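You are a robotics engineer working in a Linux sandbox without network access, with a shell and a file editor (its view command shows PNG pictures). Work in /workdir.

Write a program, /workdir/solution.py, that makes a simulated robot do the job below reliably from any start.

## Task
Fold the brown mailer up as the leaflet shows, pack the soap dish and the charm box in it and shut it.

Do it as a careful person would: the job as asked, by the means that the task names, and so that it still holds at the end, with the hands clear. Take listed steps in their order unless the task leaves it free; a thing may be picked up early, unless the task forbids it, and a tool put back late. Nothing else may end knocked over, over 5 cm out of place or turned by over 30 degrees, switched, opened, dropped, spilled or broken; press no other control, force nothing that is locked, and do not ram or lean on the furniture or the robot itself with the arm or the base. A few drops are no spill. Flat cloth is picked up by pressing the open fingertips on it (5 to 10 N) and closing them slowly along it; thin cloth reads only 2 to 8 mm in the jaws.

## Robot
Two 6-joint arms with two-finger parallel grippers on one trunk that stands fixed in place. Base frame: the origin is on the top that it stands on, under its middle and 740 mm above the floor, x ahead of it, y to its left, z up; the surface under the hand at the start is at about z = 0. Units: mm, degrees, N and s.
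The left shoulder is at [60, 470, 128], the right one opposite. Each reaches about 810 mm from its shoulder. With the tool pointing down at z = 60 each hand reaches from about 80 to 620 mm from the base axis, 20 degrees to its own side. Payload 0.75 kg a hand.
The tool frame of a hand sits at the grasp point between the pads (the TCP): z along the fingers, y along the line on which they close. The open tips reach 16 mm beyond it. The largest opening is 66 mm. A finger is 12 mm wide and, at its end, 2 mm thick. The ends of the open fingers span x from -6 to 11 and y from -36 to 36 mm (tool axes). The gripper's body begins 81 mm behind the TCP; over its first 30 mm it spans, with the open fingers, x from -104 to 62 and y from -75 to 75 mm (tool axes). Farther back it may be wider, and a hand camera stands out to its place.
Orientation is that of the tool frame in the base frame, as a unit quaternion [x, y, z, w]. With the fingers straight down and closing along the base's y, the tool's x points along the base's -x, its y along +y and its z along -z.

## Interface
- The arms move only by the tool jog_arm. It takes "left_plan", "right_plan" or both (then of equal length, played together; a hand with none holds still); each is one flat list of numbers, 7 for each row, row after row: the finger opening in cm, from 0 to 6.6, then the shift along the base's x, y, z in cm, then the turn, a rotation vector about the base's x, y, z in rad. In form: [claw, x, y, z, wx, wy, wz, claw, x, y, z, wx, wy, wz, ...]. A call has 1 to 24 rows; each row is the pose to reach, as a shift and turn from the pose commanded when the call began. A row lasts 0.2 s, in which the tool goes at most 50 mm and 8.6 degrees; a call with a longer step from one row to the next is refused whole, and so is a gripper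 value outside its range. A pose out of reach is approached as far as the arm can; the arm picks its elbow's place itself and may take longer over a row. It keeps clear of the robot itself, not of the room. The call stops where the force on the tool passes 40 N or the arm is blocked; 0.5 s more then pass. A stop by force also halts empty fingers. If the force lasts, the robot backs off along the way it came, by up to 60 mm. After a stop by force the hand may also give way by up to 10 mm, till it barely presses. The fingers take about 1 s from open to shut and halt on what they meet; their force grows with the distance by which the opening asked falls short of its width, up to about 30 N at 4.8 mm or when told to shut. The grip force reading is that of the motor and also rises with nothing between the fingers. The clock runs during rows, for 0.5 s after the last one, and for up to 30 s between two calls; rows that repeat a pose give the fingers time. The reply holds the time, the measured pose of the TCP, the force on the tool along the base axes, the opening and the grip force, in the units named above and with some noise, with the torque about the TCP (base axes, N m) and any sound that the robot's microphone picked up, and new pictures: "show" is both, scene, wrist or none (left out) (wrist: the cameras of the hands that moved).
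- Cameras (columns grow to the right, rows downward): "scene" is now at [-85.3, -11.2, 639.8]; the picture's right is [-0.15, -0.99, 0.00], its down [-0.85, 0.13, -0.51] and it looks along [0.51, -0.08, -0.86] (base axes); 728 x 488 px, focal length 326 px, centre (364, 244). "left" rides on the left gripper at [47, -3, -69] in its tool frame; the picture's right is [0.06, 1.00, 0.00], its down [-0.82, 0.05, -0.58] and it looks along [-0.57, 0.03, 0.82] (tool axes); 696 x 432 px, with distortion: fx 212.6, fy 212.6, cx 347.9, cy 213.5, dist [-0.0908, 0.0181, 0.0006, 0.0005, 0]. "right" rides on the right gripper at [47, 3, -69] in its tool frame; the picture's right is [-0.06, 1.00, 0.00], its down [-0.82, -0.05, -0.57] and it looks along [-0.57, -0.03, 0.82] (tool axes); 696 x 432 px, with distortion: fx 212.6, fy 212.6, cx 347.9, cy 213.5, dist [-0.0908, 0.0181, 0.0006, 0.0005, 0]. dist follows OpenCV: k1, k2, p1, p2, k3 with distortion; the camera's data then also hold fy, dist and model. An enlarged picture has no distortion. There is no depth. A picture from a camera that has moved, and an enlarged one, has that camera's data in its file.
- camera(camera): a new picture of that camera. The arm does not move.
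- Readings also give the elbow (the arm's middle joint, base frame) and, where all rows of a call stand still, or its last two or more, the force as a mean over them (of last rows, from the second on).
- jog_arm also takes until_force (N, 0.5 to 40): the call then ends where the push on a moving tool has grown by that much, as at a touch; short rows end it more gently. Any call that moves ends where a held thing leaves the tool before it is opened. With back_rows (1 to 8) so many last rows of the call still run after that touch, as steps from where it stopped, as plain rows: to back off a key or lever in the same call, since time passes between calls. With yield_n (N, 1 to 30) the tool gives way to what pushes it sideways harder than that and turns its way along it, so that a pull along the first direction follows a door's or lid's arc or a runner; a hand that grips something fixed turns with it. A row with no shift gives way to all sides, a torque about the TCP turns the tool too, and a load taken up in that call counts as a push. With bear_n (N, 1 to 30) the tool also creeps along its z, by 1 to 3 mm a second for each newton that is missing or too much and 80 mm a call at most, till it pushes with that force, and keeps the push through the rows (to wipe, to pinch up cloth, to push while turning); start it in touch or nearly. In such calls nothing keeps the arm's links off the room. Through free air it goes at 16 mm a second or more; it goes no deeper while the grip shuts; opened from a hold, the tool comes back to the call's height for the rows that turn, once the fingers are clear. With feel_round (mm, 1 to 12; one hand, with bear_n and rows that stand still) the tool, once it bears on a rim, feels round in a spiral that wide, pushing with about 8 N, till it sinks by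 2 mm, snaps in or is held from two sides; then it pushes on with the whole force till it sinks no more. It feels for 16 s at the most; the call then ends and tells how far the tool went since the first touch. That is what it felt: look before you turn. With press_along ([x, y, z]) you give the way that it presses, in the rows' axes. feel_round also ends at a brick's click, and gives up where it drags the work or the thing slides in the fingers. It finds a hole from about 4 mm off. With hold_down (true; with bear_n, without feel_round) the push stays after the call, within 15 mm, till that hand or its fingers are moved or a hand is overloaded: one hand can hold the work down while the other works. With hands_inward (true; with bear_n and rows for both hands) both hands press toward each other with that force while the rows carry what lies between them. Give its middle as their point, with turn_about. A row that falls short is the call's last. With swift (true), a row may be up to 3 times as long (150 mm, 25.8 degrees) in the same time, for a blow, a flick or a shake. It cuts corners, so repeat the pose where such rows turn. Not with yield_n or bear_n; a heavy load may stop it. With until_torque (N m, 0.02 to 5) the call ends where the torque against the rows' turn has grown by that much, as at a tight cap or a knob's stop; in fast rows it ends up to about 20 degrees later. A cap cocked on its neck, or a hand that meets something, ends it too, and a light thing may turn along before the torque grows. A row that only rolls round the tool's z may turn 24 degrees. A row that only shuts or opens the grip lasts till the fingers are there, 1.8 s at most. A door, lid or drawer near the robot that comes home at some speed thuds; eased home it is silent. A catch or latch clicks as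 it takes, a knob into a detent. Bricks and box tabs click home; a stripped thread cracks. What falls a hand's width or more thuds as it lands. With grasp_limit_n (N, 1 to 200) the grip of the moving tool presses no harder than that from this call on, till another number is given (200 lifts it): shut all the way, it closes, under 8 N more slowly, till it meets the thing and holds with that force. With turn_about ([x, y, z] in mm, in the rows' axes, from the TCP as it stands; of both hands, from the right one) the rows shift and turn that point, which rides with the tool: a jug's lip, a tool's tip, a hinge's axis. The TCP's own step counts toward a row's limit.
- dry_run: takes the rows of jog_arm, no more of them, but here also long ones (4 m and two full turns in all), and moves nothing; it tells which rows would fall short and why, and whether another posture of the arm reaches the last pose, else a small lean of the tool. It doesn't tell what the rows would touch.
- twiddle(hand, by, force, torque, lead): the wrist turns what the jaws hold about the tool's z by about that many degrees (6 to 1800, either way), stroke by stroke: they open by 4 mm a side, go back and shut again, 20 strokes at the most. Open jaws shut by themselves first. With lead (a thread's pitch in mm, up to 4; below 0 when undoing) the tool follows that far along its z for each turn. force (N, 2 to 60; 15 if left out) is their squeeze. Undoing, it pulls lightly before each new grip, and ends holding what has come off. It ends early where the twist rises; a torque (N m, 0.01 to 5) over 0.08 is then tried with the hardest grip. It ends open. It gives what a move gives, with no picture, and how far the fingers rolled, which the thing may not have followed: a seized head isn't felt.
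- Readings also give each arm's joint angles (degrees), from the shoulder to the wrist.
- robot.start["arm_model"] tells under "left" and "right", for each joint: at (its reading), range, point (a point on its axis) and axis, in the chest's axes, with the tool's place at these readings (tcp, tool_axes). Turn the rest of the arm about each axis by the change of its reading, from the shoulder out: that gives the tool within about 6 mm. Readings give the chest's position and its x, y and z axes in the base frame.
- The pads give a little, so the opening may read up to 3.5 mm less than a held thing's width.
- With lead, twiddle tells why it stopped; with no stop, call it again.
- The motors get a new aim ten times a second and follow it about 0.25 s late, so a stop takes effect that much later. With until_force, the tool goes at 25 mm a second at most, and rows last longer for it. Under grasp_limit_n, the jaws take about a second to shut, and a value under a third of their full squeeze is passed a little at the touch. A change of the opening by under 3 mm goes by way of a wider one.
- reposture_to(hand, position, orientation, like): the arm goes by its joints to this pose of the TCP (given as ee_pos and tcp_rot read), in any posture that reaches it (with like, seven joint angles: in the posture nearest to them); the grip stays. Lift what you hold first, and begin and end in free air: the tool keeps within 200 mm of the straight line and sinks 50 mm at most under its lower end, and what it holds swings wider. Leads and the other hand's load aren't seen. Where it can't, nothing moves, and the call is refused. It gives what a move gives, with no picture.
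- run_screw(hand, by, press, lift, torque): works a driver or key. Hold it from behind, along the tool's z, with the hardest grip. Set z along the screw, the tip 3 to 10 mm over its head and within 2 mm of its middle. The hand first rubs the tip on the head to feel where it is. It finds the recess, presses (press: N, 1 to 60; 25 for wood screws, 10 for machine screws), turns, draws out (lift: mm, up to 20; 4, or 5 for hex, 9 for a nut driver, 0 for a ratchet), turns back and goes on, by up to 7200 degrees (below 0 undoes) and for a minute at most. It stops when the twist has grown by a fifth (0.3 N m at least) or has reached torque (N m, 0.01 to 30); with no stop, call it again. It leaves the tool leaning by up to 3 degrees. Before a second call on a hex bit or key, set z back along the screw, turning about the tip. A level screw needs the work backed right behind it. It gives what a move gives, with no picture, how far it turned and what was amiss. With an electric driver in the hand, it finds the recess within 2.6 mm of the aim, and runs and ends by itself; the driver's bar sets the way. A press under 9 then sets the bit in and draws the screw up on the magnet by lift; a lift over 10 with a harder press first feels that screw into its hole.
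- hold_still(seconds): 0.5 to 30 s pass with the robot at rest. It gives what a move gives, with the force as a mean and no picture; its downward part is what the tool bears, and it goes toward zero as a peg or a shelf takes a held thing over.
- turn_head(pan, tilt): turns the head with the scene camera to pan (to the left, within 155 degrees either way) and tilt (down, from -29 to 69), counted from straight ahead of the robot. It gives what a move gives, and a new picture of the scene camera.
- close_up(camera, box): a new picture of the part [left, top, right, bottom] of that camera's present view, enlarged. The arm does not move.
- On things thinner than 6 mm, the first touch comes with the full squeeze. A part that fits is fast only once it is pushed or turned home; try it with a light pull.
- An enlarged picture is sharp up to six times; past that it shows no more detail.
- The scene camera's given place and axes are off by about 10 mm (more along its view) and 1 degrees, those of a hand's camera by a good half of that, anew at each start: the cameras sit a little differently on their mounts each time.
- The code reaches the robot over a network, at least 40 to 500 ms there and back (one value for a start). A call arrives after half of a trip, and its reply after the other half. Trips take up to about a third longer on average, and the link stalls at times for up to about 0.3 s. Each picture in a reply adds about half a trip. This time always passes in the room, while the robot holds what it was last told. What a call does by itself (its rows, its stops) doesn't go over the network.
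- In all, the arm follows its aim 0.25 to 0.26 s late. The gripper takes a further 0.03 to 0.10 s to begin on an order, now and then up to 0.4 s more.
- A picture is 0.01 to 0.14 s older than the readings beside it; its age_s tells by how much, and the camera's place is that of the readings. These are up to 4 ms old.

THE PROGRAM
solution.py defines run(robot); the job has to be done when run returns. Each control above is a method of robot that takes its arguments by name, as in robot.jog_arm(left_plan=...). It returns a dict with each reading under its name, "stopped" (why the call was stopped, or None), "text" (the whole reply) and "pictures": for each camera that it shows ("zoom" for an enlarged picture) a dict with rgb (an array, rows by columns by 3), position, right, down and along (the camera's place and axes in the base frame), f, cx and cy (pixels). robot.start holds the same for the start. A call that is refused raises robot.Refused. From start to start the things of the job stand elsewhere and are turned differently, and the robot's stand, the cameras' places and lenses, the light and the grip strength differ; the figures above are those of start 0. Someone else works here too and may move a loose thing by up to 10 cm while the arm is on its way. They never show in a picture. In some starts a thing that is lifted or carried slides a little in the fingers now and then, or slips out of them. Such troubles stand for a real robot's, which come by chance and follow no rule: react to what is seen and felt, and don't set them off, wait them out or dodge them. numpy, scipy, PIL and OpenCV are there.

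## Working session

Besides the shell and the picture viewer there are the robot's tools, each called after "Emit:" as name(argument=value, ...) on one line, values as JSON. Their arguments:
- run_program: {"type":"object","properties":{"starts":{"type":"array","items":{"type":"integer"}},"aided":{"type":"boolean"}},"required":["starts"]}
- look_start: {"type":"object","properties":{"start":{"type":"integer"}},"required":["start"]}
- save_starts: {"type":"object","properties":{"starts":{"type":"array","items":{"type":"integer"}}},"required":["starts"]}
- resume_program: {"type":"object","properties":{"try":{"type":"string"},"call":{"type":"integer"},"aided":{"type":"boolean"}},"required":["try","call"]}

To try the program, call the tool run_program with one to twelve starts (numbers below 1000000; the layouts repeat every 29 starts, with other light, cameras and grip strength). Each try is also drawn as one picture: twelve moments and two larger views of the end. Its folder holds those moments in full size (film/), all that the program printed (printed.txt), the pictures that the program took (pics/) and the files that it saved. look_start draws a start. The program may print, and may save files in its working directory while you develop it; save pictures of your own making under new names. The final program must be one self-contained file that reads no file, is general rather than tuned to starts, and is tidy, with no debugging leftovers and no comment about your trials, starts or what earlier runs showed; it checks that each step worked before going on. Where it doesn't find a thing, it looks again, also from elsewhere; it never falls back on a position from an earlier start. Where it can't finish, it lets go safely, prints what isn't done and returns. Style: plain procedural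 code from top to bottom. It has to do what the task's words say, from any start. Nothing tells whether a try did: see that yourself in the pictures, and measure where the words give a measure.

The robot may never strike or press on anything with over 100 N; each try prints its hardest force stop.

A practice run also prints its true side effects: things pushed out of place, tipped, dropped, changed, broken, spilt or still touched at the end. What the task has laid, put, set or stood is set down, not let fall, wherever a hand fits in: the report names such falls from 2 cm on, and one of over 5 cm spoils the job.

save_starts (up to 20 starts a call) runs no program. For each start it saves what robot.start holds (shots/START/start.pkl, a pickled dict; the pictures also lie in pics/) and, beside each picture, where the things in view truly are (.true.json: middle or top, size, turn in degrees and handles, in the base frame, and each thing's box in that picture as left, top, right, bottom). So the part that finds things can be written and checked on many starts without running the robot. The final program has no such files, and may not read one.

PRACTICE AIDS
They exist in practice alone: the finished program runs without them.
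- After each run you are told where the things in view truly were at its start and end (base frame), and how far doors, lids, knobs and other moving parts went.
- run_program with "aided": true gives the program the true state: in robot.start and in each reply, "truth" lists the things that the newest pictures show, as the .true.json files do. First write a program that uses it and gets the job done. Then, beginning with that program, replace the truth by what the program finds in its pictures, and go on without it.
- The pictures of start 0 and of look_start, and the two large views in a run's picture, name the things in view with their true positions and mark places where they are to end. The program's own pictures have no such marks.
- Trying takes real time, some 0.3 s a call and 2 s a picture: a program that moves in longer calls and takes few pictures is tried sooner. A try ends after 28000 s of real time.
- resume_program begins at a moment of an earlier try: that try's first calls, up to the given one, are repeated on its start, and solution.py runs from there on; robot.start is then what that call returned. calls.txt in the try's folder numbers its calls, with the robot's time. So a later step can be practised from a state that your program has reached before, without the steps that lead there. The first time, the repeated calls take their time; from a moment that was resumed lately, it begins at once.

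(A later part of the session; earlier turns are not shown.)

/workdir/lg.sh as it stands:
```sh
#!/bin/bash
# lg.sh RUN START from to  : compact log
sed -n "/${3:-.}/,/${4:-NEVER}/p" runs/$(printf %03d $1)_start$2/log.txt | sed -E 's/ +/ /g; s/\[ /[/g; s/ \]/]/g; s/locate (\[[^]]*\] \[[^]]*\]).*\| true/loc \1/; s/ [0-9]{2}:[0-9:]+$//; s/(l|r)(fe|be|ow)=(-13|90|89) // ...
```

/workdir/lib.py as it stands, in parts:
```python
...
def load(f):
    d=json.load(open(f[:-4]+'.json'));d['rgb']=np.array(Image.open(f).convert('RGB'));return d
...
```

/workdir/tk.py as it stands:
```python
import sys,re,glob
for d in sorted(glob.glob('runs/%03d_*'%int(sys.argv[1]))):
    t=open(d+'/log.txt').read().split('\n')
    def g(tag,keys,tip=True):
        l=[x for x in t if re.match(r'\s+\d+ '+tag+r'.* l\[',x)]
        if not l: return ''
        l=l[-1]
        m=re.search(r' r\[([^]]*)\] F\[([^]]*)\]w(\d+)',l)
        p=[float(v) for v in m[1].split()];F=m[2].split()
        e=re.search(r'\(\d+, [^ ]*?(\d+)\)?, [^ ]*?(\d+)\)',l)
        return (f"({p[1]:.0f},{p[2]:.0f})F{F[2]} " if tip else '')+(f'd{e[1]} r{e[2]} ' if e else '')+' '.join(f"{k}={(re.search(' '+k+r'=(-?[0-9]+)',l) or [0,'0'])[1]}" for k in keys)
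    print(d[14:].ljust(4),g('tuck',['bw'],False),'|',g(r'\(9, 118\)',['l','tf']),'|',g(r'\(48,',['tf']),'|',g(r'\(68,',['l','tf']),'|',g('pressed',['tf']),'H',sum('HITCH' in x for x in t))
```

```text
truly, at the end (base frame, mm): brown mailer left wall top middle [228.0, -81.0, 61.0], turned to 85.6 degrees (shut 90.0, open 0.0); brown mailer right wall top middle [226.0, 90.0, 61.0], turned to 85.4 degrees (shut 90.0, open 0.0); brown mailer left outer wall middle [228.0, -84.0, 31.0], turned to 89.5 degrees (shut 90.0, open 0.0); brown mailer right front ear middle [258.0, 90.0, 30.0], turned to 89.5 degrees (shut 90.0, open 0.0); brown mailer right outer wall middle [226.0, 93.0, 31.0], turned to 89.5 degrees (shut 90.0, open 0.0); brown mailer left inner wall middle [228.0, -77.0, 32.0], turned to 93.7 degrees (shut 90.0, open 0.0); brown mailer right inner wall middle [226.0, 86.0, 32.0], turned to 93.9 degrees (shut 90.0, open 0.0); brown mailer left lid wing middle [225.0, -69.0, 37.0], turned to 98.4 degrees (shut 90.0, open 0.0); brown mailer right lid wing middle [224.0, 77.0, 37.0], turned to 102.0 degrees (shut 90.0, open 0.0); brown mailer lid middle [225.0, 5.0, 58.0], turned to 93.1 degrees (shut 90.0, open 0.0); brown mailer front wall middle [284.0, 5.0, 31.0], turned to 89.2 degrees (shut 90.0, open 0.0); brown mailer tuck flap middle [280.0, 5.0, 30.0], turned to 86.3 degrees (shut 90.0, open 0.0); brown mailer back wall middle [170.0, 4.0, 31.0], turned to 89.4 degrees (shut 90.0, open 0.0)
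truly, parts that move: brown mailer left inner wall turns from 90 (shut) to 0 (open) degrees: 0 at the start, 0 to 110.8 on the way, 93.7 at the end; brown mailer left wall top turns from 90 (shut) to 0 (open) degrees: 0 at the start, 0 to 91.5 on the way, 85.6 at the end; brown mailer right front ear turns from 90 (shut) to 0 (open) degrees: -0 at the start, -33.6 to 149 on the way, 89.5 at the end; brown mailer left outer wall turns from 90 (shut) to 0 (open) degrees: -0 at the start, -0 to 90.4 on the way, 89.5 at the end; brown mailer left front ear turns from 90 (shut) to 0 (open) degrees: -0 at the start, -33.6 to 154.2 on the way, 89.5 at the end; brown mailer front wall turns from 90 (shut) to 0 (open) degrees: 0 at the start, 0 to 149.9 on the way, 89.2 at the end; brown mailer left back ear turns from 90 (shut) to 0 (open) degrees: 0 at the start, -23.8 to 146.4 on the way, 89.5 at the end; brown mailer right outer wall turns from 90 (shut) to 0 (open) degrees: -0 at the start, -0 to 90.4 on the way, 89.5 at the end
The mailer is folded, packed and shut.

start 34: the program ran to its end; ended at 907 s after 458 calls; force stops 0; side effects: none; picture: runs/101_start34/film.png
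truly, at the start (base frame, mm): brown mailer middle [179.0, -11.0, 2.0], turned 112.0 degrees; soap dish middle [266.0, 284.0, 9.0], turned -108.0 degrees; brown mailer inside top [176.0, -12.0, 3.0], turned 112.0 degrees; charm box middle [251.0, -348.0, 9.0], turned 73.0 degrees; brown mailer right front ear middle [216.0, 123.0, 2.0], turned to -0.0 degrees (shut 90.0, open 0.0); brown mailer front wall middle [259.0, 21.0, 2.0], turned to -0.0 degrees (shut 90.0, open 0.0); brown mailer left inner wall middle [249.0, -181.0, 2.0], turned to 0.0 degrees (shut 90.0, open 0.0); brown mailer left wall top middle [236.0, -151.0, 2.0], turned to 0.0 degrees (shut 90.0, open 0.0); brown mailer left outer wall middle [224.0, -120.0, 2.0], turned to -0.0 degrees (shut 90.0, open 0.0); brown mailer left front ear middle [299.0, -81.0, 2.0], turned to 0.0 degrees (shut 90.0, open 0.0); brown mailer right outer wall middle [135.0, 98.0, 2.0], turned to -0.0 degrees (shut 90.0, open 0.0); brown mailer right wall top middle [123.0, 129.0, 2.0], turned to 0.0 degrees (shut 90.0, open 0.0); brown mailer left back ear middle [143.0, -145.0, 2.0], turned to 0.0 degrees (shut 90.0, open 0.0); brown mailer right inner wall middle [110.0, 159.0, 2.0], turned to 0.0 degrees (shut 90.0, open 0.0); brown mailer left lid wing middle [58.0, -167.0, 2.0], turned to 0.0 degrees (shut 90.0, open 0.0); brown mailer back wall middle [100.0, -43.0, 2.0], turned to -0.0 degrees (shut 90.0, open 0.0)
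truly, at the end (base frame, mm): brown mailer left wall top middle [232.0, -84.0, 61.0], turned to 85.1 degrees (shut 90.0, open 0.0); brown mailer right wall top middle [234.0, 87.0, 61.0], turned to 87.2 degrees (shut 90.0, open 0.0); brown mailer left outer wall middle [232.0, -87.0, 31.0], turned to 89.5 degrees (shut 90.0, open 0.0); brown mailer right front ear middle [266.0, 86.0, 30.0], turned to 89.5 degrees (shut 90.0, open 0.0); brown mailer right outer wall middle [234.0, 90.0, 31.0], turned to 89.5 degrees (shut 90.0, open 0.0); brown mailer left inner wall middle [232.0, -80.0, 32.0], turned to 94.2 degrees (shut 90.0, open 0.0); brown mailer left lid wing middle [228.0, -73.0, 37.0], turned to 96.8 degrees (shut 90.0, open 0.0); brown mailer right inner wall middle [234.0, 83.0, 32.0], turned to 92.1 degrees (shut 90.0, open 0.0); brown mailer right lid wing middle [230.0, 75.0, 37.0], turned to 99.6 degrees (shut 90.0, open 0.0); brown mailer lid middle [229.0, 1.0, 58.0], turned to 95.1 degrees (shut 90.0, open 0.0); brown mailer front wall middle [290.0, 1.0, 31.0], turned to 89.4 degrees (shut 90.0, open 0.0); brown mailer tuck flap middle [285.0, 1.0, 30.0], turned to 84.1 degrees (shut 90.0, open 0.0); brown mailer back wall middle [175.0, 2.0, 31.0], turned to 87.3 degrees (shut 90.0, open 0.0)
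truly, parts that move: brown mailer right front ear turns from 90 (shut) to 0 (open) degrees: -0 at the start, -30.6 to 151.3 on the way, 89.5 at the end; brown mailer front wall turns from 90 (shut) to 0 (open) degrees: -0 at the start, -0 to 149.3 on the way, 89.4 at the end; brown mailer left inner wall turns from 90 (shut) to 0 (open) degrees: 0 at the start, 0 to 111 on the way, 94.2 at the end; brown mailer left wall top turns from 90 (shut) to 0 (open) degrees: 0 at the start, 0 to 90.4 on the way, 85.1 at the end; brown mailer left outer wall turns from 90 (shut) to 0 (open) degrees: -0 at the start, -0.1 to 90.5 on the way, 89.5 at the end; brown mailer left front ear turns from 90 (shut) to 0 (open) degrees: 0 at the start, -30.6 to 152.8 on the way, 89.5 at the end; brown mailer right outer wall turns from 90 (shut) to 0 (open) degrees: -0 at the start, -0 to 90.4 on the way, 89.5 at the end; brown mailer right wall top turns from 90 (shut) to 0 (open) degrees: 0 at the start, 0 to 97.9 on the way, 87.2 at the end
The mailer is folded, packed and shut.

start 37: the program ran to its end; ended at 981 s after 450 calls; force stops 0; side effects: none; picture: runs/101_start37/film.png
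truly, at the start (base frame, mm): brown mailer middle [158.0, 50.0, 2.0], turned 62.0 degrees; soap dish middle [190.0, 361.0, 9.0], turned -166.0 degrees; brown mailer inside top [154.0, 52.0, 3.0], turned 62.0 degrees; charm box middle [258.0, -289.0, 9.0], turned 71.0 degrees; brown mailer front wall middle [233.0, 11.0, 2.0], turned to 0.0 degrees (shut 90.0, open 0.0); brown mailer right front ear middle [284.0, 108.0, 2.0], turned to -0.0 degrees (shut 90.0, open 0.0); brown mailer left front ear middle [181.0, -86.0, 2.0], turned to -0.0 degrees (shut 90.0, open 0.0); brown mailer right inner wall middle [243.0, 213.0, 2.0], turned to 0.0 degrees (shut 90.0, open 0.0); brown mailer right wall top middle [228.0, 184.0, 2.0], turned to 0.0 degrees (shut 90.0, open 0.0); brown mailer right outer wall middle [212.0, 155.0, 2.0], turned to -0.0 degrees (shut 90.0, open 0.0); brown mailer left outer wall middle [103.0, -54.0, 2.0], turned to -0.0 degrees (shut 90.0, open 0.0); brown mailer right back ear middle [134.0, 187.0, 2.0], turned to 0.0 degrees (shut 90.0, open 0.0); brown mailer left wall top middle [87.0, -83.0, 2.0], turned to 0.0 degrees (shut 90.0, open 0.0); brown mailer left inner wall middle [72.0, -112.0, 2.0], turned to 0.0 degrees (shut 90.0, open 0.0); brown mailer back wall middle [81.0, 91.0, 2.0], turned to -0.0 degrees (shut 90.0, open 0.0); brown mailer right lid wing middle [52.0, 218.0, 2.0], turned to 0.0 degrees (shut 90.0, open 0.0)
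truly, at the end (base frame, mm): brown mailer middle [227.0, -1.0, 2.0], turned 94.0 degrees; brown mailer left wall top middle [233.0, -86.0, 61.0], turned to 85.2 degrees (shut 90.0, open 0.0); brown mailer right wall top middle [221.0, 84.0, 61.0], turned to 84.7 degrees (shut 90.0, open 0.0); brown mailer left front ear middle [265.0, -84.0, 30.0], turned to 89.5 degrees (shut 90.0, open 0.0); brown mailer left outer wall middle [233.0, -90.0, 31.0], turned to 89.5 degrees (shut 90.0, open 0.0); brown mailer left inner wall middle [233.0, -83.0, 32.0], turned to 94.0 degrees (shut 90.0, open 0.0); brown mailer right outer wall middle [221.0, 87.0, 31.0], turned to 89.5 degrees (shut 90.0, open 0.0); brown mailer left lid wing middle [229.0, -75.0, 37.0], turned to 100.1 degrees (shut 90.0, open 0.0); brown mailer right inner wall middle [222.0, 80.0, 32.0], turned to 94.6 degrees (shut 90.0, open 0.0); brown mailer right lid wing middle [219.0, 74.0, 37.0], turned to 93.1 degrees (shut 90.0, open 0.0); brown mailer lid middle [224.0, -2.0, 58.0], turned to 94.0 degrees (shut 90.0, open 0.0); brown mailer front wall middle [284.0, 3.0, 31.0], turned to 89.8 degrees (shut 90.0, open 0.0); brown mailer tuck flap middle [279.0, 2.0, 30.0], turned to 85.3 degrees (shut 90.0, open 0.0); brown mailer back wall middle [170.0, -5.0, 31.0], turned to 88.4 degrees (shut 90.0, open 0.0)
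truly, parts that move: brown mailer front wall turns from 90 (shut) to 0 (open) degrees: 0 at the start, 0 to 150 on the way, 89.8 at the end; brown mailer right front ear turns from 90 (shut) to 0 (open) degrees: -0 at the start, -34 to 155.4 on the way, 89.5 at the end; brown mailer left front ear turns from 90 (shut) to 0 (open) degrees: -0 at the start, -34 to 153.2 on the way, 89.5 at the end; brown mailer right inner wall turns from 90 (shut) to 0 (open) degrees: 0 at the start, 0 to 110.9 on the way, 94.6 at the end; brown mailer right wall top turns from 90 (shut) to 0 (open) degrees: 0 at the start, 0 to 98.2 on the way, 84.7 at the end; brown mailer right outer wall turns from 90 (shut) to 0 (open) degrees: -0 at the start, -0 to 90.5 on the way, 89.5 at the end; brown mailer left outer wall turns from 90 (shut) to 0 (open) degrees: -0 at the start, -0.1 to 90.4 on the way, 89.5 at the end; brown mailer right back ear turns from 90 (shut) to 0 (open) degrees: 0 at the start, -23.6 to 155.9 on the way, 89.5 at the end
The mailer is folded, packed and shut.

start 38: the program ran to its end; ended at 839 s after 446 calls; force stops 0; side effects: none; picture: runs/101_start38/film.png
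truly, at the start (base frame, mm): brown mailer middle [181.0, -19.0, 2.0], turned 80.0 degrees; soap dish middle [117.0, 319.0, 9.0], turned -145.0 degrees; brown mailer inside top [177.0, -18.0, 3.0], turned 80.0 degrees; charm box middle [290.0, -229.0, 9.0], turned 122.0 degrees; brown mailer left front ear middle [245.0, -142.0, 2.0], turned to -0.0 degrees (shut 90.0, open 0.0); brown mailer front wall middle [265.0, -34.0, 2.0], turned to 0.0 degrees (shut 90.0, open 0.0); brown mailer left outer wall middle [160.0, -135.0, 2.0], turned to -0.0 degrees (shut 90.0, open 0.0); brown mailer left wall top middle [155.0, -168.0, 2.0], turned to 0.0 degrees (shut 90.0, open 0.0); brown mailer right front ear middle [283.0, 74.0, 2.0], turned to -0.0 degrees (shut 90.0, open 0.0); brown mailer right inner wall middle [213.0, 161.0, 2.0], turned to 0.0 degrees (shut 90.0, open 0.0); brown mailer right wall top middle [207.0, 130.0, 2.0], turned to 0.0 degrees (shut 90.0, open 0.0); brown mailer left inner wall middle [149.0, -199.0, 2.0], turned to 0.0 degrees (shut 90.0, open 0.0); brown mailer right outer wall middle [201.0, 97.0, 2.0], turned to -0.0 degrees (shut 90.0, open 0.0); brown mailer left back ear middle [78.0, -112.0, 2.0], turned to 0.0 degrees (shut 90.0, open 0.0); brown mailer back wall middle [96.0, -4.0, 2.0], turned to -0.0 degrees (shut 90.0, open 0.0); brown mailer right back ear middle [117.0, 104.0, 2.0], turned to 0.0 degrees (shut 90.0, open 0.0)
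truly, at the end (base frame, mm): brown mailer middle [216.0, 8.0, 2.0], turned 91.0 degrees; soap dish middle [211.0, -27.0, 12.0], turned -177.0 degrees; brown mailer inside top [212.0, 8.0, 3.0], turned 91.0 degrees; charm box middle [208.0, 46.0, 12.0], turned 178.0 degrees; brown mailer tuck flap middle [268.0, 9.0, 50.0], turned to 93.9 degrees (shut 90.0, open 0.0); brown mailer lid middle [212.0, 8.0, 68.0], turned to 84.0 degrees (shut 90.0, open 0.0); brown mailer front wall middle [273.0, 9.0, 31.0], turned to 89.5 degrees (shut 90.0, open 0.0); brown mailer left wall top middle [217.0, -77.0, 61.0], turned to 85.0 degrees (shut 90.0, open 0.0); brown mailer left lid wing middle [216.0, -63.0, 48.0], turned to 104.2 degrees (shut 90.0, open 0.0); brown mailer left front ear middle [249.0, -76.0, 30.0], turned to 89.5 degrees (shut 90.0, open 0.0); brown mailer left inner wall middle [217.0, -73.0, 32.0], turned to 94.3 degrees (shut 90.0, open 0.0); brown mailer left outer wall middle [217.0, -80.0, 31.0], turned to 89.5 degrees (shut 90.0, open 0.0); brown mailer right wall top middle [215.0, 94.0, 61.0], turned to 84.5 degrees (shut 90.0, open 0.0); brown mailer right lid wing middle [214.0, 84.0, 47.0], turned to 94.5 degrees (shut 90.0, open 0.0); brown mailer left back ear middle [184.0, -77.0, 31.0], turned to 89.5 degrees (shut 90.0, open 0.0); brown mailer right front ear middle [247.0, 94.0, 30.0], turned to 89.5 degrees (shut 90.0, open 0.0)
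truly, parts that move: brown mailer left front ear turns from 90 (shut) to 0 (open) degrees: -0 at the start, -38.1 to 149.3 on the way, 89.5 at the end; brown mailer front wall turns from 90 (shut) to 0 (open) degrees: 0 at the start, 0 to 151 on the way, 89.5 at the end; brown mailer left outer wall turns from 90 (shut) to 0 (open) degrees: -0 at the start, -0 to 90.5 on the way, 89.5 at the end; brown mailer left wall top turns from 90 (shut) to 0 (open) degrees: 0 at the start, 0 to 91.7 on the way, 85 at the end; brown mailer right front ear turns from 90 (shut) to 0 (open) degrees: -0 at the start, -38.1 to 154.2 on the way, 89.5 at the end; brown mailer right inner wall turns from 90 (shut) to 0 (open) degrees: 0 at the start, 0 to 110.6 on the way, 94.8 at the end; brown mailer right wall top turns from 90 (shut) to 0 (open) degrees: 0 at the start, 0 to 97.2 on the way, 84.5 at the end; brown mailer left inner wall turns from 90 (shut) to 0 (open) degrees: 0 at the start, 0 to 110.3 on the way, 94.3 at the end
The job is not done: the lid would not go down.

start 42: the program ran to its end; ended at 871 s after 458 calls; force stops 0; side effects: none; picture: runs/101_start42/film.png
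truly, at the start (base frame, mm): brown mailer middle [211.0, 19.0, 2.0], turned 114.0 degrees; soap dish middle [210.0, 336.0, 9.0], turned 176.0 degrees; brown mailer inside top [207.0, 17.0, 3.0], turned 114.0 degrees; charm box middle [79.0, -281.0, 9.0], turned 168.0 degrees; brown mailer left inner wall middle [285.0, -148.0, 2.0], turned to 0.0 degrees (shut 90.0, open 0.0); brown mailer left wall top middle [272.0, -119.0, 2.0], turned to 0.0 degrees (shut 90.0, open 0.0); brown mailer left front ear middle [333.0, -47.0, 2.0], turned to -0.0 degrees (shut 90.0, open 0.0); brown mailer left outer wall middle [259.0, -89.0, 2.0], turned to -0.0 degrees (shut 90.0, open 0.0); brown mailer left back ear middle [178.0, -116.0, 2.0], turned to 0.0 degrees (shut 90.0, open 0.0); brown mailer front wall middle [289.0, 54.0, 2.0], turned to 0.0 degrees (shut 90.0, open 0.0); brown mailer right front ear middle [243.0, 154.0, 2.0], turned to -0.0 degrees (shut 90.0, open 0.0); brown mailer back wall middle [132.0, -16.0, 2.0], turned to -0.0 degrees (shut 90.0, open 0.0); brown mailer left lid wing middle [94.0, -141.0, 2.0], turned to 0.0 degrees (shut 90.0, open 0.0); brown mailer right outer wall middle [162.0, 127.0, 2.0], turned to -0.0 degrees (shut 90.0, open 0.0); brown mailer right wall top middle [149.0, 157.0, 2.0], turned to 0.0 degrees (shut 90.0, open 0.0); brown mailer right inner wall middle [136.0, 186.0, 2.0], turned to 0.0 degrees (shut 90.0, open 0.0)
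truly, at the end (base frame, mm): brown mailer middle [203.0, -1.0, 2.0], turned 88.0 degrees; brown mailer right wall top middle [206.0, 84.0, 60.0], turned to 92.1 degrees (shut 90.0, open 0.0); brown mailer left wall top middle [199.0, -87.0, 61.0], turned to 85.6 degrees (shut 90.0, open 0.0); brown mailer right outer wall middle [206.0, 87.0, 31.0], turned to 89.5 degrees (shut 90.0, open 0.0); brown mailer left outer wall middle [199.0, -90.0, 31.0], turned to 89.5 degrees (shut 90.0, open 0.0); brown mailer right inner wall middle [206.0, 80.0, 31.0], turned to 87.2 degrees (shut 90.0, open 0.0); brown mailer right lid wing middle [205.0, 76.0, 37.0], turned to 89.0 degrees (shut 90.0, open 0.0); brown mailer left inner wall middle [199.0, -83.0, 32.0], turned to 93.7 degrees (shut 90.0, open 0.0); brown mailer left lid wing middle [199.0, -78.0, 37.0], turned to 90.0 degrees (shut 90.0, open 0.0); brown mailer lid middle [202.0, -1.0, 58.0], turned to 91.1 degrees (shut 90.0, open 0.0); brown mailer front wall middle [260.0, -4.0, 31.0], turned to 89.0 degrees (shut 90.0, open 0.0); brown mailer back wall middle [147.0, 1.0, 31.0], turned to 91.3 degrees (shut 90.0, open 0.0)
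truly, parts that move: brown mailer left inner wall turns from 90 (shut) to 0 (open) degrees: 0 at the start, 0 to 111.3 on the way, 93.7 at the end; brown mailer left wall top turns from 90 (shut) to 0 (open) degrees: 0 at the start, 0 to 97.6 on the way, 85.6 at the end; brown mailer left front ear turns from 90 (shut) to 0 (open) degrees: -0 at the start, -29.7 to 150 on the way, 89.5 at the end; brown mailer left outer wall turns from 90 (shut) to 0 (open) degrees: -0 at the start, -0 to 90.4 on the way, 89.5 at the end; brown mailer left back ear turns from 90 (shut) to 0 (open) degrees: 0 at the start, -23.1 to 146.7 on the way, 89.5 at the end; brown mailer front wall turns from 90 (shut) to 0 (open) degrees: 0 at the start, 0 to 149 on the way, 89 at the end; brown mailer right front ear turns from 90 (shut) to 0 (open) degrees: -0 at the start, -29.7 to 151.1 on the way, 89.5 at the end; brown mailer back wall turns from 90 (shut) to 0 (open) degrees: -0 at the start, -0.3 to 146.2 on the way, 91.3 at the end
The mailer is folded, packed and shut.
```

```bash
cd /workdir; for s in 39 38; do echo == $s; W=170 ./lg.sh 101 $s creased; done; echo == 36; W=200 ./lg.sh 101 36 "MARK.*packed" | head -40
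```

```text
== 39
MARK 433 creased t 774.6
 435 (-4, 58) l[84.3 -37.7 63.3] F[1 3 16]w0 r[9.3 39.3 192.] F[0 0 2]w58 Z=115 bw=84 fw=91 llwg=102 lwt=85 l=4 riw=94 rlwg=100 rwt=85 tf=55 [(244, -5, 2, 91.0, 0)]
 436 (0, 78) l[84.2 -37.7 63.3] F[-1 1 17]w0 r[9.2 27. 182.] F[-1 0 4]w58 Z=115 bw=84 fw=91 llwg=102 lwt=85 l=8 riw=94 rlwg=100 rwt=85 tf=74 [(244, -5, 2, 91.0, 0)]
 437 (4, 97) l[84.2 -37.7 63.3] F[0 1 17]w0 r[8.8 15.4 168.4] F[1 -1 7]w58 Z=115 bw=84 fw=91 llwg=102 lwt=85 l=14 riw=94 rlwg=100 rwt=85 tf=94 [(244, -5, 2, 91.0, 0)]
 438 (7, 110) l[84.2 -37.7 63.3] F[2 2 18]w0 r[8.8 11.7 159.1] F[0 -1 7]w58 Z=114 bw=86 fw=91 llwg=102 lwt=85 l=15 riw=94 rlwg=100 rwt=85 tf=111 [(244, -5, 2, 91.0, 0)]
 439 (9, 118) l[84.2 -37.7 63.3] F[1 1 18]w0 r[9.2 9.2 154.] F[-1 -2 7]w58 Z=115 bw=86 fw=91 llwg=102 lwt=85 l=13 riw=94 rlwg=100 rwt=85 tf=116 [(244, -5, 2, 91.0, 0)]
MARK 439 bent t 783.8
 440 pinched l[84.2 -37.7 63.3] F[1 1 17]w0 r[9.4 10.8 154.5] F[1 1 6]w34 Z=115 bw=86 fw=91 llwg=102 lwt=85 l=12 riw=94 rlwg=100 rwt=85 tf=116 [(244, -5, 2, 91.0, 0)]
 441 (16, 2, 105) l[84.2 -37.7 63.3] F[1 0 17]w0 r[9.1 -0.3 148.8] F[3 0 5]w34 Z=114 bw=87 fw=91 llwg=102 lwt=85 l=18 riw=94 rlwg=100 rwt=85 tf=116 [(244, -5, 2, 91.0, 0)
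 442 (25, 2, 105) l[84.2 -37.7 63.3] F[1 2 18]w0 r[9.1 -11.6 140.4] F[2 1 4]w34 Z=111 bw=87 fw=91 llwg=102 lwt=85 l=26 riw=94 rlwg=100 rwt=85 tf=116 [(244, -5, 2, 91.0, 0
 443 (37, 1, 105) l[84.2 -37.8 63.3] F[1 2 18]w0 r[8.9 -26.5 125.2] F[2 -1 4]w34 Z=105 fw=91 liw=94 llwg=102 lwt=85 l=39 riw=94 rlwg=100 rwt=85 tf=116 [(244, -5, 2, 91.0,
 444 (48, 1, 106) l[84.1 -37.8 63.3] F[0 2 18]w0 r[9.3 -37.9 108.] F[1 0 3]w34 Z=97 fw=91 liw=94 llwg=102 lwt=85 l=51 riw=94 rlwg=100 rwt=85 tf=115 [(244, -5, 2, 91.0, 0)
 445 (58, 1, 105) l[84.1 -37.8 63.3] F[-1 2 18]w0 r[9.3 -43.5 92.1] F[-1 -1 3]w34 Z=90 fw=91 llwg=102 lwt=85 l=60 riw=94 rlwg=100 rwt=85 tf=116 [(244, -5, 2, 91.0, 0)]
 446 (68, 1, 105) l[84.1 -37.8 63.3] F[0 2 17]w0 r[9.6 -47.4 73.5] F[0 -1 3]w34 Z=81 fw=91 llwg=102 lwt=85 l=71 riw=94 rlwg=100 rwt=85 tf=116 [(244, -5, 2, 91.0, 0)]
MARK 446 entered t 792.3
 448 68 l[174. -39.2 111.9] F[-1 -2 -1]w0 r[9.6 -12.9 92.1] F[-1 -1 1]w50 Z=79 fw=91 liw=94 llwg=102 lwt=85 l=74 riw=94 rlwg=100 rwt=85 tf=99 [(238, -6, 2, 90.0, 0)]
 449 72 l[174. -39.2 111.9] F[-2 -1 0]w0 r[9.5 -15.5 86.7] F[-1 -1 1]w62 Z=75 fw=91 liw=94 llwg=102 lwt=85 l=78 riw=94 rlwg=100 rwt=85 tf=98 [(239, -5, 2, 90.0, 0)]
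 450 80 l[174.1 -39.1 111.9] F[-1 -1 0]w0 r[9.3 -18.3 78.] F[0 -1 3]w62 Z=69 fw=91 liw=94 llwg=102 lwt=85 l=84 riw=94 rlwg=100 rwt=85 tf=94 [(240, -5, 1, 90.0, 0)]
 451 88 l[174.1 -39. 111.9] F[-1 0 0]w0 r[6.5 -20.5 77.1] F[3 1 12]w63 Z=69 fw=91 liw=94 llwg=102 lwt=85 l=84 riw=94 rlwg=100 rwt=85 tf=95 [(241, -2, 2, 90.0, 0)]
 452 pressed l[174.3 -38.8 111.8] F[-1 0 -1]w0 r[6.3 -20.6 76.4] F[3 2 22]w63 Z=68 fw=91 liw=94 llwg=103 lwt=85 l=84 riw=94 rlwg=100 rwt=85 tf=95 [(241, -2, 2, 90.0, 0)]
 452 trouble l[174.3 -38.8 111.8] F[-1 0 -1]w0 r[6.3 -20.6 76.4] F[3 2 22]w63 Z=68 bw=88 fw=91 liw=94 llwg=103 lwt=85 l=84 riw=94 rlwg=100 rwt=85 [(241, -2, 2, 90.0, 0)]
 455 end r[25.8 -23.9 124.] F[0 0 -2]w66 Z=68 bw=89 fw=91 liw=94 llwg=108 lwt=85 l=83 rlwg=100 rwt=85 [(242, -6, 2, 90.0, 0)]
== 38
MARK 421 creased t 804.8
 425 (-4, 58) l[84.5 -37.9 63.6] F[1 1 16]w0 r[10. 40.1 191.8] F[-1 0 2]w58 Z=115 bw=84 fw=90 llwg=102 lwt=85 l=5 rfe=91 riw=95 rlwg=94 rwt=84 tf=53 [(220, 10, 2, 92.0, 0
 426 (0, 78) l[84.3 -38. 63.8] F[1 1 17]w0 r[9.4 25.5 180.8] F[0 0 3]w58 Z=115 bw=84 fw=90 llwg=102 lwt=85 l=10 rfe=91 riw=95 rlwg=94 rwt=84 tf=72 [(220, 10, 2, 92.0, 0)]
 427 (4, 97) l[84.3 -38. 63.8] F[2 0 18]w0 r[9.7 15.7 166.4] F[-1 -1 4]w58 Z=115 bw=84 fw=90 llwg=102 lwt=85 l=14 rfe=91 riw=95 rlwg=94 rwt=84 tf=95 [(220, 10, 2, 92.0, 0
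 428 (7, 110) l[84.3 -38. 63.8] F[2 1 17]w0 r[9.4 10.6 159.8] F[0 0 6]w58 Z=114 bw=84 fw=90 llwg=102 lwt=85 l=18 rfe=91 riw=95 rlwg=94 rwt=84 tf=104 [(220, 10, 2, 92.0, 0
 429 (9, 118) l[84.3 -38. 63.8] F[1 1 17]w0 r[9.4 8.8 154.5] F[0 -1 6]w58 Z=114 bw=84 fw=90 llwg=102 lwt=85 l=20 rfe=91 riw=95 rlwg=94 rwt=84 tf=113 [(220, 10, 2, 92.0, 0
MARK 429 bent t 816.7
 430 pinched l[84.3 -38. 63.8] F[1 0 17]w0 r[9.3 10.7 152.5] F[0 1 3]w33 Z=114 bw=84 fw=90 llwg=102 lwt=85 l=17 rfe=91 riw=95 rlwg=94 rwt=84 tf=116 [(220, 10, 2, 92.0, 0)
 431 (16, 2, 103) l[84.3 -38. 63.8] F[1 1 17]w0 r[8.9 0.3 147.4] F[3 2 3]w33 Z=113 bw=85 fw=90 llwg=102 lwt=85 l=21 rfe=91 riw=95 rlwg=94 rwt=84 tf=115 [(220, 10, 2, 92.0
 432 (25, 2, 104) l[84.3 -38. 63.8] F[2 0 18]w0 r[8.8 -11.8 139.6] F[3 0 4]w34 Z=111 bw=86 fw=90 llwg=102 lwt=85 l=28 rfe=91 riw=95 rlwg=94 rwt=84 tf=114 [(220, 10, 2, 92
 433 (37, 1, 106) l[84.3 -38.1 63.8] F[1 2 18]w0 r[8.5 -27.4 125.1] F[1 1 3]w34 Z=105 fw=90 liw=94 llwg=102 lwt=85 l=40 rfe=91 riw=95 rlwg=94 rwt=84 tf=111 [(220, 10, 2, 
 434 (48, 1, 107) l[84.3 -38.1 63.8] F[1 0 17]w0 r[9. -38.7 108.6] F[0 0 4]w34 Z=97 fw=90 liw=94 llwg=102 lwt=85 l=52 rfe=91 riw=95 rlwg=94 rwt=84 tf=110 [(220, 10, 2, 92
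 435 (58, 2, 106) l[84.2 -37.9 63.8] F[1 1 17]w0 r[9.2 -45. 91.1] F[0 -1 3]w34 Z=89 fw=90 llwg=102 lwt=85 l=62 rfe=91 riw=95 rlwg=94 rwt=84 tf=111 [(220, 9, 2, 92.0, 0)]
 436 (68, 2, 106) l[84.2 -37.9 63.8] F[0 1 17]w0 r[9.1 -48.2 73.2] F[0 -1 3]w33 Z=80 fw=90 llwg=102 lwt=85 l=72 rfe=91 riw=95 rlwg=94 rwt=84 tf=111 [(220, 9, 2, 92.0, 0)]
MARK 436 entered t 825.7
 438 68 l[174.1 -37.4 113.8] F[-2 -1 1]w0 r[8.9 -13.3 92.1] F[-2 -1 1]w50 Z=78 fw=90 liw=94 llwg=102 lwt=85 l=75 riw=95 rlwg=94 rwt=84 tf=97 [(211, 9, 2, 91.0, 0)]
 439 72 l[174.3 -37.3 113.8] F[-2 -1 0]w0 r[8.4 -15.2 87.6] F[-2 -2 1]w62 Z=75 fw=90 liw=94 llwg=102 lwt=85 l=78 riw=95 rlwg=94 rwt=84 tf=96 [(213, 9, 2, 91.0, 0)]
 440 80 l[174.4 -37.2 113.8] F[-1 0 0]w0 r[8. -17.8 78.4] F[-2 -2 2]w62 Z=69 fw=90 liw=94 llwg=102 lwt=85 l=84 riw=95 rlwg=94 rwt=84 tf=93 [(214, 10, 2, 91.0, 0)]
 441 88 l[174.5 -37.1 113.8] F[-1 -1 -1]w0 r[5.8 -20. 77.5] F[2 1 11]w62 Z=69 fw=90 liw=94 llwg=102 lwt=85 l=84 riw=95 rlwg=94 rwt=84 tf=93 [(215, 11, 2, 91.0, 0)]
 442 pressed l[174.7 -37. 113.8] F[-1 -1 0]w0 r[5.6 -20.6 76.7] F[5 2 22]w63 Z=68 fw=90 liw=94 llwg=103 lwt=85 l=85 riw=95 rlwg=94 rwt=84 tf=93 [(215, 11, 2, 91.0, 0)]
 442 trouble l[174.7 -37. 113.8] F[-1 -1 0]w0 r[5.6 -20.6 76.7] F[5 2 22]w63 Z=68 fw=90 liw=94 llwg=104 lwt=85 l=85 riw=95 rlwg=94 rwt=84 [(215, 11, 2, 91.0, 0)]
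 445 end r[25.7 -24.1 124.5] F[0 0 -1]w66 Z=68 bw=88 fw=90 liw=94 llwg=104 lwt=85 l=84 rlwg=94 rwt=84 [(216, 8, 2, 91.0, 0)]
== 36
MARK 342 packed t 603.6
 seen charm box [36.8 -339.4 172.4] [34.7 -332.8 0.1]
 | right hand out of reach, approached as far as the arm can: row 8 (row 8: the arm would meet the robot's body; short by 10.0 mm and 0.0 degrees)
 347 drag r[340. 190. 25.7] F[1 -1 1]w0 Z=115 bw=91 fw=90 llwg=-2 lwt=85 riw=94 rwt=86 [(221, 3, 2, 90.0, 0)]
 loc [224.4 2.3 90.5] [-0. 0.1 0.] [13 34 11] front=91 back=90 | Z=115 fw=90 liw=94 llwg=-2 lwt=85 riw=94 rwt=86 [(221, 3, 2, 90.0, 0)]
MARK 355 packed t 624.4
 seen charm box [36.4 -339.3 172.1] [34.7 -332.8 0.1]
 | right hand out of reach, approached as far as the arm can: row 7 (row 7: the arm would meet the robot's body; short by 7.0 mm and 1.0 degrees)
 361 drag r[339.8 190.5 22.] F[0 0 1]w0 Z=115 bw=91 fw=90 llwg=-2 lwt=85 riw=94 rwt=86 [(221, 3, 2, 90.0, 0)]
 loc [224.3 3.1 90.5] [-0.2 0.8 0.1] [13 35 11] front=91 back=91 | Z=115 fw=90 liw=94 llwg=-2 lwt=85 riw=94 rwt=86 [(221, 3, 2, 90.0, 0)]
MARK 369 packed t 645.0
 seen charm box [36.7 -339.2 172.3] [34.7 -332.8 0.1]
 | right hand out of reach, approached as far as the arm can: row 7 (row 7: the arm would meet the robot's body; short by 5.0 mm and 0.0 degrees)
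 375 drag r[340. 191.1 21.2] F[-1 -1 1]w0 Z=115 bw=91 fw=90 llwg=-2 lwt=85 riw=94 rwt=86 [(221, 3, 2, 90.0, 0)]
 loc [224.4 3.4 90.3] [0.2 0.2 -0.2] [12 43 11] front=91 back=90 | Z=115 fw=90 liw=94 llwg=-2 lwt=85 riw=94 rwt=86 [(221, 3, 2, 90.0, 0)]
MARK 383 packed t 665.5
 seen charm box [36. -339.2 172.2] [34.7 -332.8 0.1]
 | right hand out of reach, approached as far as the arm can: row 8 (row 8: the arm would meet the robot's body; short by 4.0 mm and 0.0 degrees)
 388 drag r[340.6 189.9 20.3] F[0 0 1]w0 Z=115 bw=91 fw=90 llwg=-2 lwt=85 riw=94 rwt=86 [(221, 3, 2, 90.0, 0)]
 loc [224.2 3.7 90.5] [-0.2 0.4 0.1] [12 43 10] front=91 back=90 | Z=115 fw=90 liw=94 llwg=-2 lwt=85 riw=94 rwt=86 [(221, 3, 2, 90.0, 0)]
MARK 396 packed t 686.2
 seen charm box [37.2 -339.3 172.2] [35. -334. 178.5]
 | right hand out of reach, approached as far as the arm can: row 7 (row 7: the arm would meet the robot's body; short by 7.0 mm and 1.0 degrees)
 402 drag r[340.8 190. 23.] F[0 1 0]w0 Z=115 bw=91 fw=90 llwg=-2 lwt=85 riw=94 rwt=86 [(221, 3, 2, 90.0, 0)]
 loc [224.2 3.5 90.4] [-0. -0.3 -0.1] [13 37 11] front=91 back=90 | Z=115 fw=90 liw=94 llwg=-2 lwt=85 riw=94 rwt=86 [(221, 3, 2, 90.0, 0)]
MARK 410 packed t 707.2
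 seen charm box [36.8 -339.3 172.4] [34.7 -332.8 0.1]
 | right hand out of reach, approached as far as the arm can: row 7 (row 7: the arm would meet the robot's body; short by 5.0 mm and 0.0 degrees)
 416 drag r[340.5 189.7 21.1] F[0 1 0]w0 Z=115 bw=91 fw=90 llwg=-2 lwt=85 riw=94 rwt=86 [(221, 3, 2, 90.0, 0)]
 loc [224.6 3.1 90.5] [0.4 -0.3 0.1] [12 30 11] front=91 back=90 | Z=115 fw=90 liw=94 llwg=-2 lwt=85 riw=94 rwt=86 [(221, 3, 2, 90.0, 0)]
MARK 424 packed t 727.8
 seen charm box [36.1 -339.3 172.4] [34.7 -332.8 0.1]
 | right hand out of reach, approached as far as the arm can: row 7 (row 7: the arm would meet the robot's body; short by 6.0 mm and 1.0 degrees)
 430 drag r[339.4 190.9 22.5] F[-1 0 1]w0 Z=115 bw=91 fw=90 llwg=-2 lwt=85 riw=94 rwt=86 [(221, 3, 2, 90.0, 0)]
 loc [224.5 2.5 90.6] [-0.1 -0.6 0.1] [12 35 11] front=91 back=91 | Z=115 fw=90 liw=94 llwg=-2 lwt=85 riw=94 rwt=86 [(221, 3, 2, 90.0, 0)]
MARK 438 packed t 749.7
 438 trouble liw=94 llwg=-2 lwt=85 riw=94 rwt=86 [(221, 3, 2, 90.0, 0)]
 441 end liw=94 llwg=-2 lwt=85 riw=94 rwt=86 [(221, 3, 2, 90.0, 0)]
```

```bash
cd /workdir && for d in runs/101*; do echo $d seated $(grep -c "seated" $d/log.txt) short $(grep -c "short" $d/log.txt) $(grep HITCH $d/log.txt | cut -c7-60 | tr '\n' ';'); done; python3 tk.py 101
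```

```text
runs/101_start31 seated 4 short 0
runs/101_start33 seated 5 short 0
runs/101_start34 seated 4 short 0
runs/101_start36 seated 4 short 7
runs/101_start37 seated 4 short 0
runs/101_start38 seated 6 short 0
runs/101_start39 seated 5 short 0
runs/101_start42 seated 3 short 0
runs/101_start58 seated 2 short 0
runs/101_start64 seated 4 short 0
31   bw=84 | (11,154)F5 l=19 tf=115 | (-39,107)F3 d0 r106 tf=113 | (-48,73)F2 d0 r106 l=68 tf=114 | (-16,60)F12 tf=86 H 0
33   bw=84 | (12,155)F6 l=16 tf=116 | (-37,109)F6 d5 r106 tf=116 | (-48,74)F2 d5 r105 l=68 tf=116 | (-18,61)F12 tf=86 H 0
34   bw=84 | (9,153)F6 l=16 tf=116 | (-38,107)F3 d0 r106 tf=112 | (-48,73)F3 d0 r106 l=72 tf=112 | (-19,62)F12 tf=84 H 0
36    |  |  |  | (-38,79)F5 tf=0 H 0
37   bw=84 | (10,153)F6 l=16 tf=116 | (-39,108)F4 d1 r107 tf=111 | (-48,73)F2 d3 r106 l=70 tf=114 | (-20,62)F9 tf=85 H 0
38   bw=84 | (9,154)F6 l=20 tf=113 | (-39,109)F4 d1 r107 tf=110 | (-48,73)F3 d2 r106 l=72 tf=111 | (-21,77)F22 tf=93 H 0
39   bw=84 | (9,154)F7 l=13 tf=116 | (-38,108)F3 d1 r106 tf=115 | (-47,74)F3 d1 r105 l=71 tf=116 | (-21,76)F22 tf=95 H 0
42   bw=86 | (9,156)F7 l=19 tf=110 | (-37,105)F3 d0 r104 tf=120 | (-48,73)F4 d0 r106 l=66 tf=117 | (-20,61)F10 tf=88 H 0
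58   bw=84 | (9,155)F7 l=14 tf=114 | (-37,110)F3 d4 r106 tf=116 | (-40,73)F2 d5 r98 l=66 tf=114 | (-20,61)F7 tf=88 H 0
64   bw=84 | (10,153)F6 l=16 tf=114 | (-39,108)F4 d0 r107 tf=113 | (-49,74)F2 d2 r107 l=66 tf=114 | (-18,61)F10 tf=88 H 0
```

```bash
cd /workdir && for s in 38 39 33; do echo == $s; grep -E "deep l|deep r|squeezed|seated" runs/101_start$s/log.txt | sed -E 's/ +/ /g; s/\[ /[/g; s/ \]/]/g; s/(l|r)(fe|be)=[0-9-]+ //g; s/Z=[0-9]+ //; s/\[\(.*//; s/.lwg=[-0-9]+ //g' | cut -c1-150; done; grep -h "inside" runs/101*/log.txt | sed -E 's/array//g; s/ +/ /g' | grep charm; python3 -c "
import json;T=json.load(open('shots/10/pics/000_scene.true.json'));T=T if isinstance(T,list) else T['things']
for t in T:
    if t['name'] in('soap dish','charm box','brown mailer inside'):print(t)"
```

```text
== 38
 238 deep l[60.7 -8. 19.2] F[2 1 2]w32 bw=86 fw=90 riw=58 row=90 rwt=97 
 242 squeezed l[91.3 -5.7 23.1] F[3 1 0]w13 bw=85 fw=90 riw=109 row=90 rwt=70 
 243 ('seated', 0) l[89.4 -6. 11.8] F[0 -1 4]w12 bw=85 fw=86 riw=109 row=90 rwt=69 
 246 squeezed l[90.8 -5. 18.9] F[3 1 1]w12 bw=84 fw=85 riw=109 row=90 rwt=69 
 247 ('seated', 0) l[89. -6. 7.9] F[-1 0 3]w13 bw=84 fw=84 riw=109 row=90 rwt=70 
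 250 squeezed l[91.6 -6. 22.9] F[3 2 0]w12 bw=84 fw=84 riw=109 row=90 rwt=70 
 251 ('seated', 0) l[91.5 -5.9 10.7] F[-1 1 0]w15 bw=84 fw=84 riw=107 row=90 rwt=72 
 254 squeezed l[90.8 -5.5 18.9] F[3 1 0]w12 bw=84 fw=84 riw=102 row=90 rwt=77 
 255 ('seated', 2) l[91. -5.4 6.6] F[-1 0 2]w12 bw=84 fw=83 riw=99 row=90 rwt=81 
 297 deep r[61.8 -9.3 19.3] F[3 1 2]w31 bw=84 fw=90 liw=64 low=90 lwt=92 row=90 rwt=84 
 301 squeezed r[91.6 -7.4 21.5] F[3 1 0]w14 bw=84 fw=90 liw=105 low=90 lwt=74 row=90 rwt=84 
 302 ('seated', 0) r[91. -7.1 10.] F[0 0 3]w12 bw=84 fw=90 liw=100 low=90 lwt=80 row=90 rwt=84 
 305 squeezed r[90.3 -6.8 17.4] F[4 2 1]w10 bw=84 fw=90 liw=100 low=90 lwt=80 row=90 rwt=84 
 306 ('seated', 2) r[90.5 -7. 6.9] F[0 -1 5]w12 bw=84 fw=90 liw=97 low=90 lwt=83 row=90 rwt=84 
== 39
 255 deep l[61.6 -10.4 18.8] F[3 1 2]w32 bw=86 fw=89 riw=57 row=89 rwt=98 
 261 squeezed l[90.6 -6.9 21.3] F[3 2 1]w11 bw=85 fw=89 riw=111 row=90 rwt=69 
 262 ('seated', 0) l[91.2 -6.4 7.1] F[-2 -1 3]w12 bw=84 fw=87 riw=110 row=90 rwt=68 
 265 squeezed l[93.5 -6.7 17.9] F[2 1 0]w18 bw=84 fw=87 riw=108 row=90 rwt=70 
 266 ('seated', 0) l[90.5 -6.7 6.5] F[-1 -2 4]w13 bw=84 fw=87 riw=100 row=90 rwt=79 
 269 squeezed l[90.8 -6.7 21.8] F[2 1 0]w12 bw=84 fw=87 riw=100 row=90 rwt=80 
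 270 ('seated', 2) l[90.7 -5.8 7.2] F[1 0 1]w12 bw=84 fw=87 riw=99 row=90 rwt=82 
 316 deep r[60.1 -10.3 19.6] F[3 1 2]w32 bw=84 fw=91 liw=64 low=90 lwt=92 row=90 rwt=85 
 320 squeezed r[89.9 -7.9 22.2] F[2 1 0]w11 bw=84 fw=91 liw=111 low=90 lwt=69 row=90 rwt=85 
 321 ('seated', 0) r[91.5 -7.6 9.5] F[0 0 2]w12 bw=84 fw=91 liw=104 low=90 lwt=76 row=90 rwt=85 
 324 squeezed r[90.4 -7.6 17.7] F[3 1 1]w12 bw=84 fw=91 liw=102 low=90 lwt=77 row=90 rwt=85 
 325 ('seated', 2) r[90.6 -7.2 7.3] F[0 -1 3]w12 bw=84 fw=91 liw=100 low=90 lwt=81 row=90 rwt=85 
== 33
 249 deep l[60.4 -9.5 18.] F[3 0 2]w32 bw=87 fw=90 riw=58 row=89 rwt=98 
 253 squeezed l[90.6 -7.5 21.9] F[3 2 2]w12 bw=86 fw=89 riw=109 row=90 rwt=69 
 254 ('seated', 0) l[89.4 -6.7 10.7] F[-1 1 2]w12 bw=86 fw=87 riw=101 row=90 rwt=79 
 257 squeezed l[89.2 -6.7 18.4] F[2 1 1]w10 bw=86 fw=86 riw=100 row=90 rwt=80 
 258 ('seated', 2) l[90.8 -6.3 7.2] F[2 0 6]w12 bw=86 fw=86 riw=98 row=90 rwt=82 
 302 deep r[59.6 -9.8 18.7] F[2 1 2]w32 bw=84 fw=89 liw=64 low=90 lwt=92 row=90 rwt=85 
 307 squeezed r[90.3 -7.3 20.8] F[2 1 0]w12 bw=84 fw=89 liw=109 low=90 lwt=69 row=90 rwt=85 
 308 ('seated', 0) r[90.8 -7.2 7.5] F[1 0 2]w12 bw=84 fw=89 liw=105 low=90 lwt=74 row=90 rwt=85 
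 311 squeezed r[88.8 -6.9 16.2] F[3 1 0]w10 bw=84 fw=89 liw=103 low=90 lwt=78 row=90 rwt=85 
 312 ('seated', 0) r[89.2 -6.3 5.8] F[-1 -1 5]w12 bw=84 fw=89 liw=101 low=90 lwt=78 row=90 rwt=85 
 315 squeezed r[89.8 -7.3 20.9] F[3 1 2]w12 bw=84 fw=89 liw=103 low=90 lwt=76 row=90 rwt=85 
 316 ('seated', 2) r[89.4 -7.2 8.9] F[1 0 2]w12 bw=84 fw=89 liw=100 low=90 lwt=80 row=90 rwt=85 
 inside {'soap dish': ([-38.3, 4.9, 3. ]), 'charm box': ([35.7, 5.9, -2.2])}
 inside {'soap dish': ([-36.1, 8.7, 1.1]), 'charm box': ([39.1, 5.3, -1.9])}
 inside {'soap dish': ([-34.1, 6.2, 0.7]), 'charm box': ([39.8, 8.2, -1.6])}
 inside {'soap dish': ([-37.3, 7.4, 2.1]), 'charm box': ([36.6, 5.5, -1.9])}
 inside {'soap dish': ([-37.5, 5.9, 2. ]), 'charm box': ([37.9, 8.5, -2.4])}
 inside {'soap dish': ([-39.5, 4.7, 2.1]), 'charm box': ([34.2, 5. , -1.6])}
 inside {'soap dish': ([-36.8, 5.5, 2.8]), 'charm box': ([38.1, 6.8, -1.6])}
 inside {'soap dish': ([36.1, 8.6, -1.6]), 'charm box': ([-36. , 4.9, 1.9])}
 inside {'soap dish': ([35.9, 7.5, -1.7]), 'charm box': ([-38. , 5.7, 2.2])}
{'name': 'soap dish', 'centre': [64.0, 221.0, 9.0], 'size': [90.0, 56.0, 17.0], 'yaw': -65.0, 'tilt': 0, 'foot_top_z': [0.0, 17.0], 'box': [206, 290, 258, 336]}
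{'name': 'brown mailer inside', 'top': [185.0, -24.0, 3.0], 'size': [132.0, 86.0], 'yaw': 78.0}
{'name': 'charm box', 'centre': [141.0, -287.0, 9.0], 'size': [85.0, 50.0, 17.0], 'yaw': -162.0, 'tilt': 0, 'foot_top_z': [0.0, 17.0], 'box': [451, 212, 495, 257]}
```

```bash
cd /workdir && ls runs/101_start39/pics | tail -8; ls runs/101_start39/film
```

```text
459_left.json
459_left.png
460_right.json
460_right.png
495_scene.json
495_scene.png
498_scene.json
498_scene.png
00_0s.png
01_50s.png
02_102s.png
03_193s.png
04_266s.png
05_319s.png
06_440s.png
07_544s.png
08_626s.png
09_699s.png
10_779s.png
11_805s.png
```

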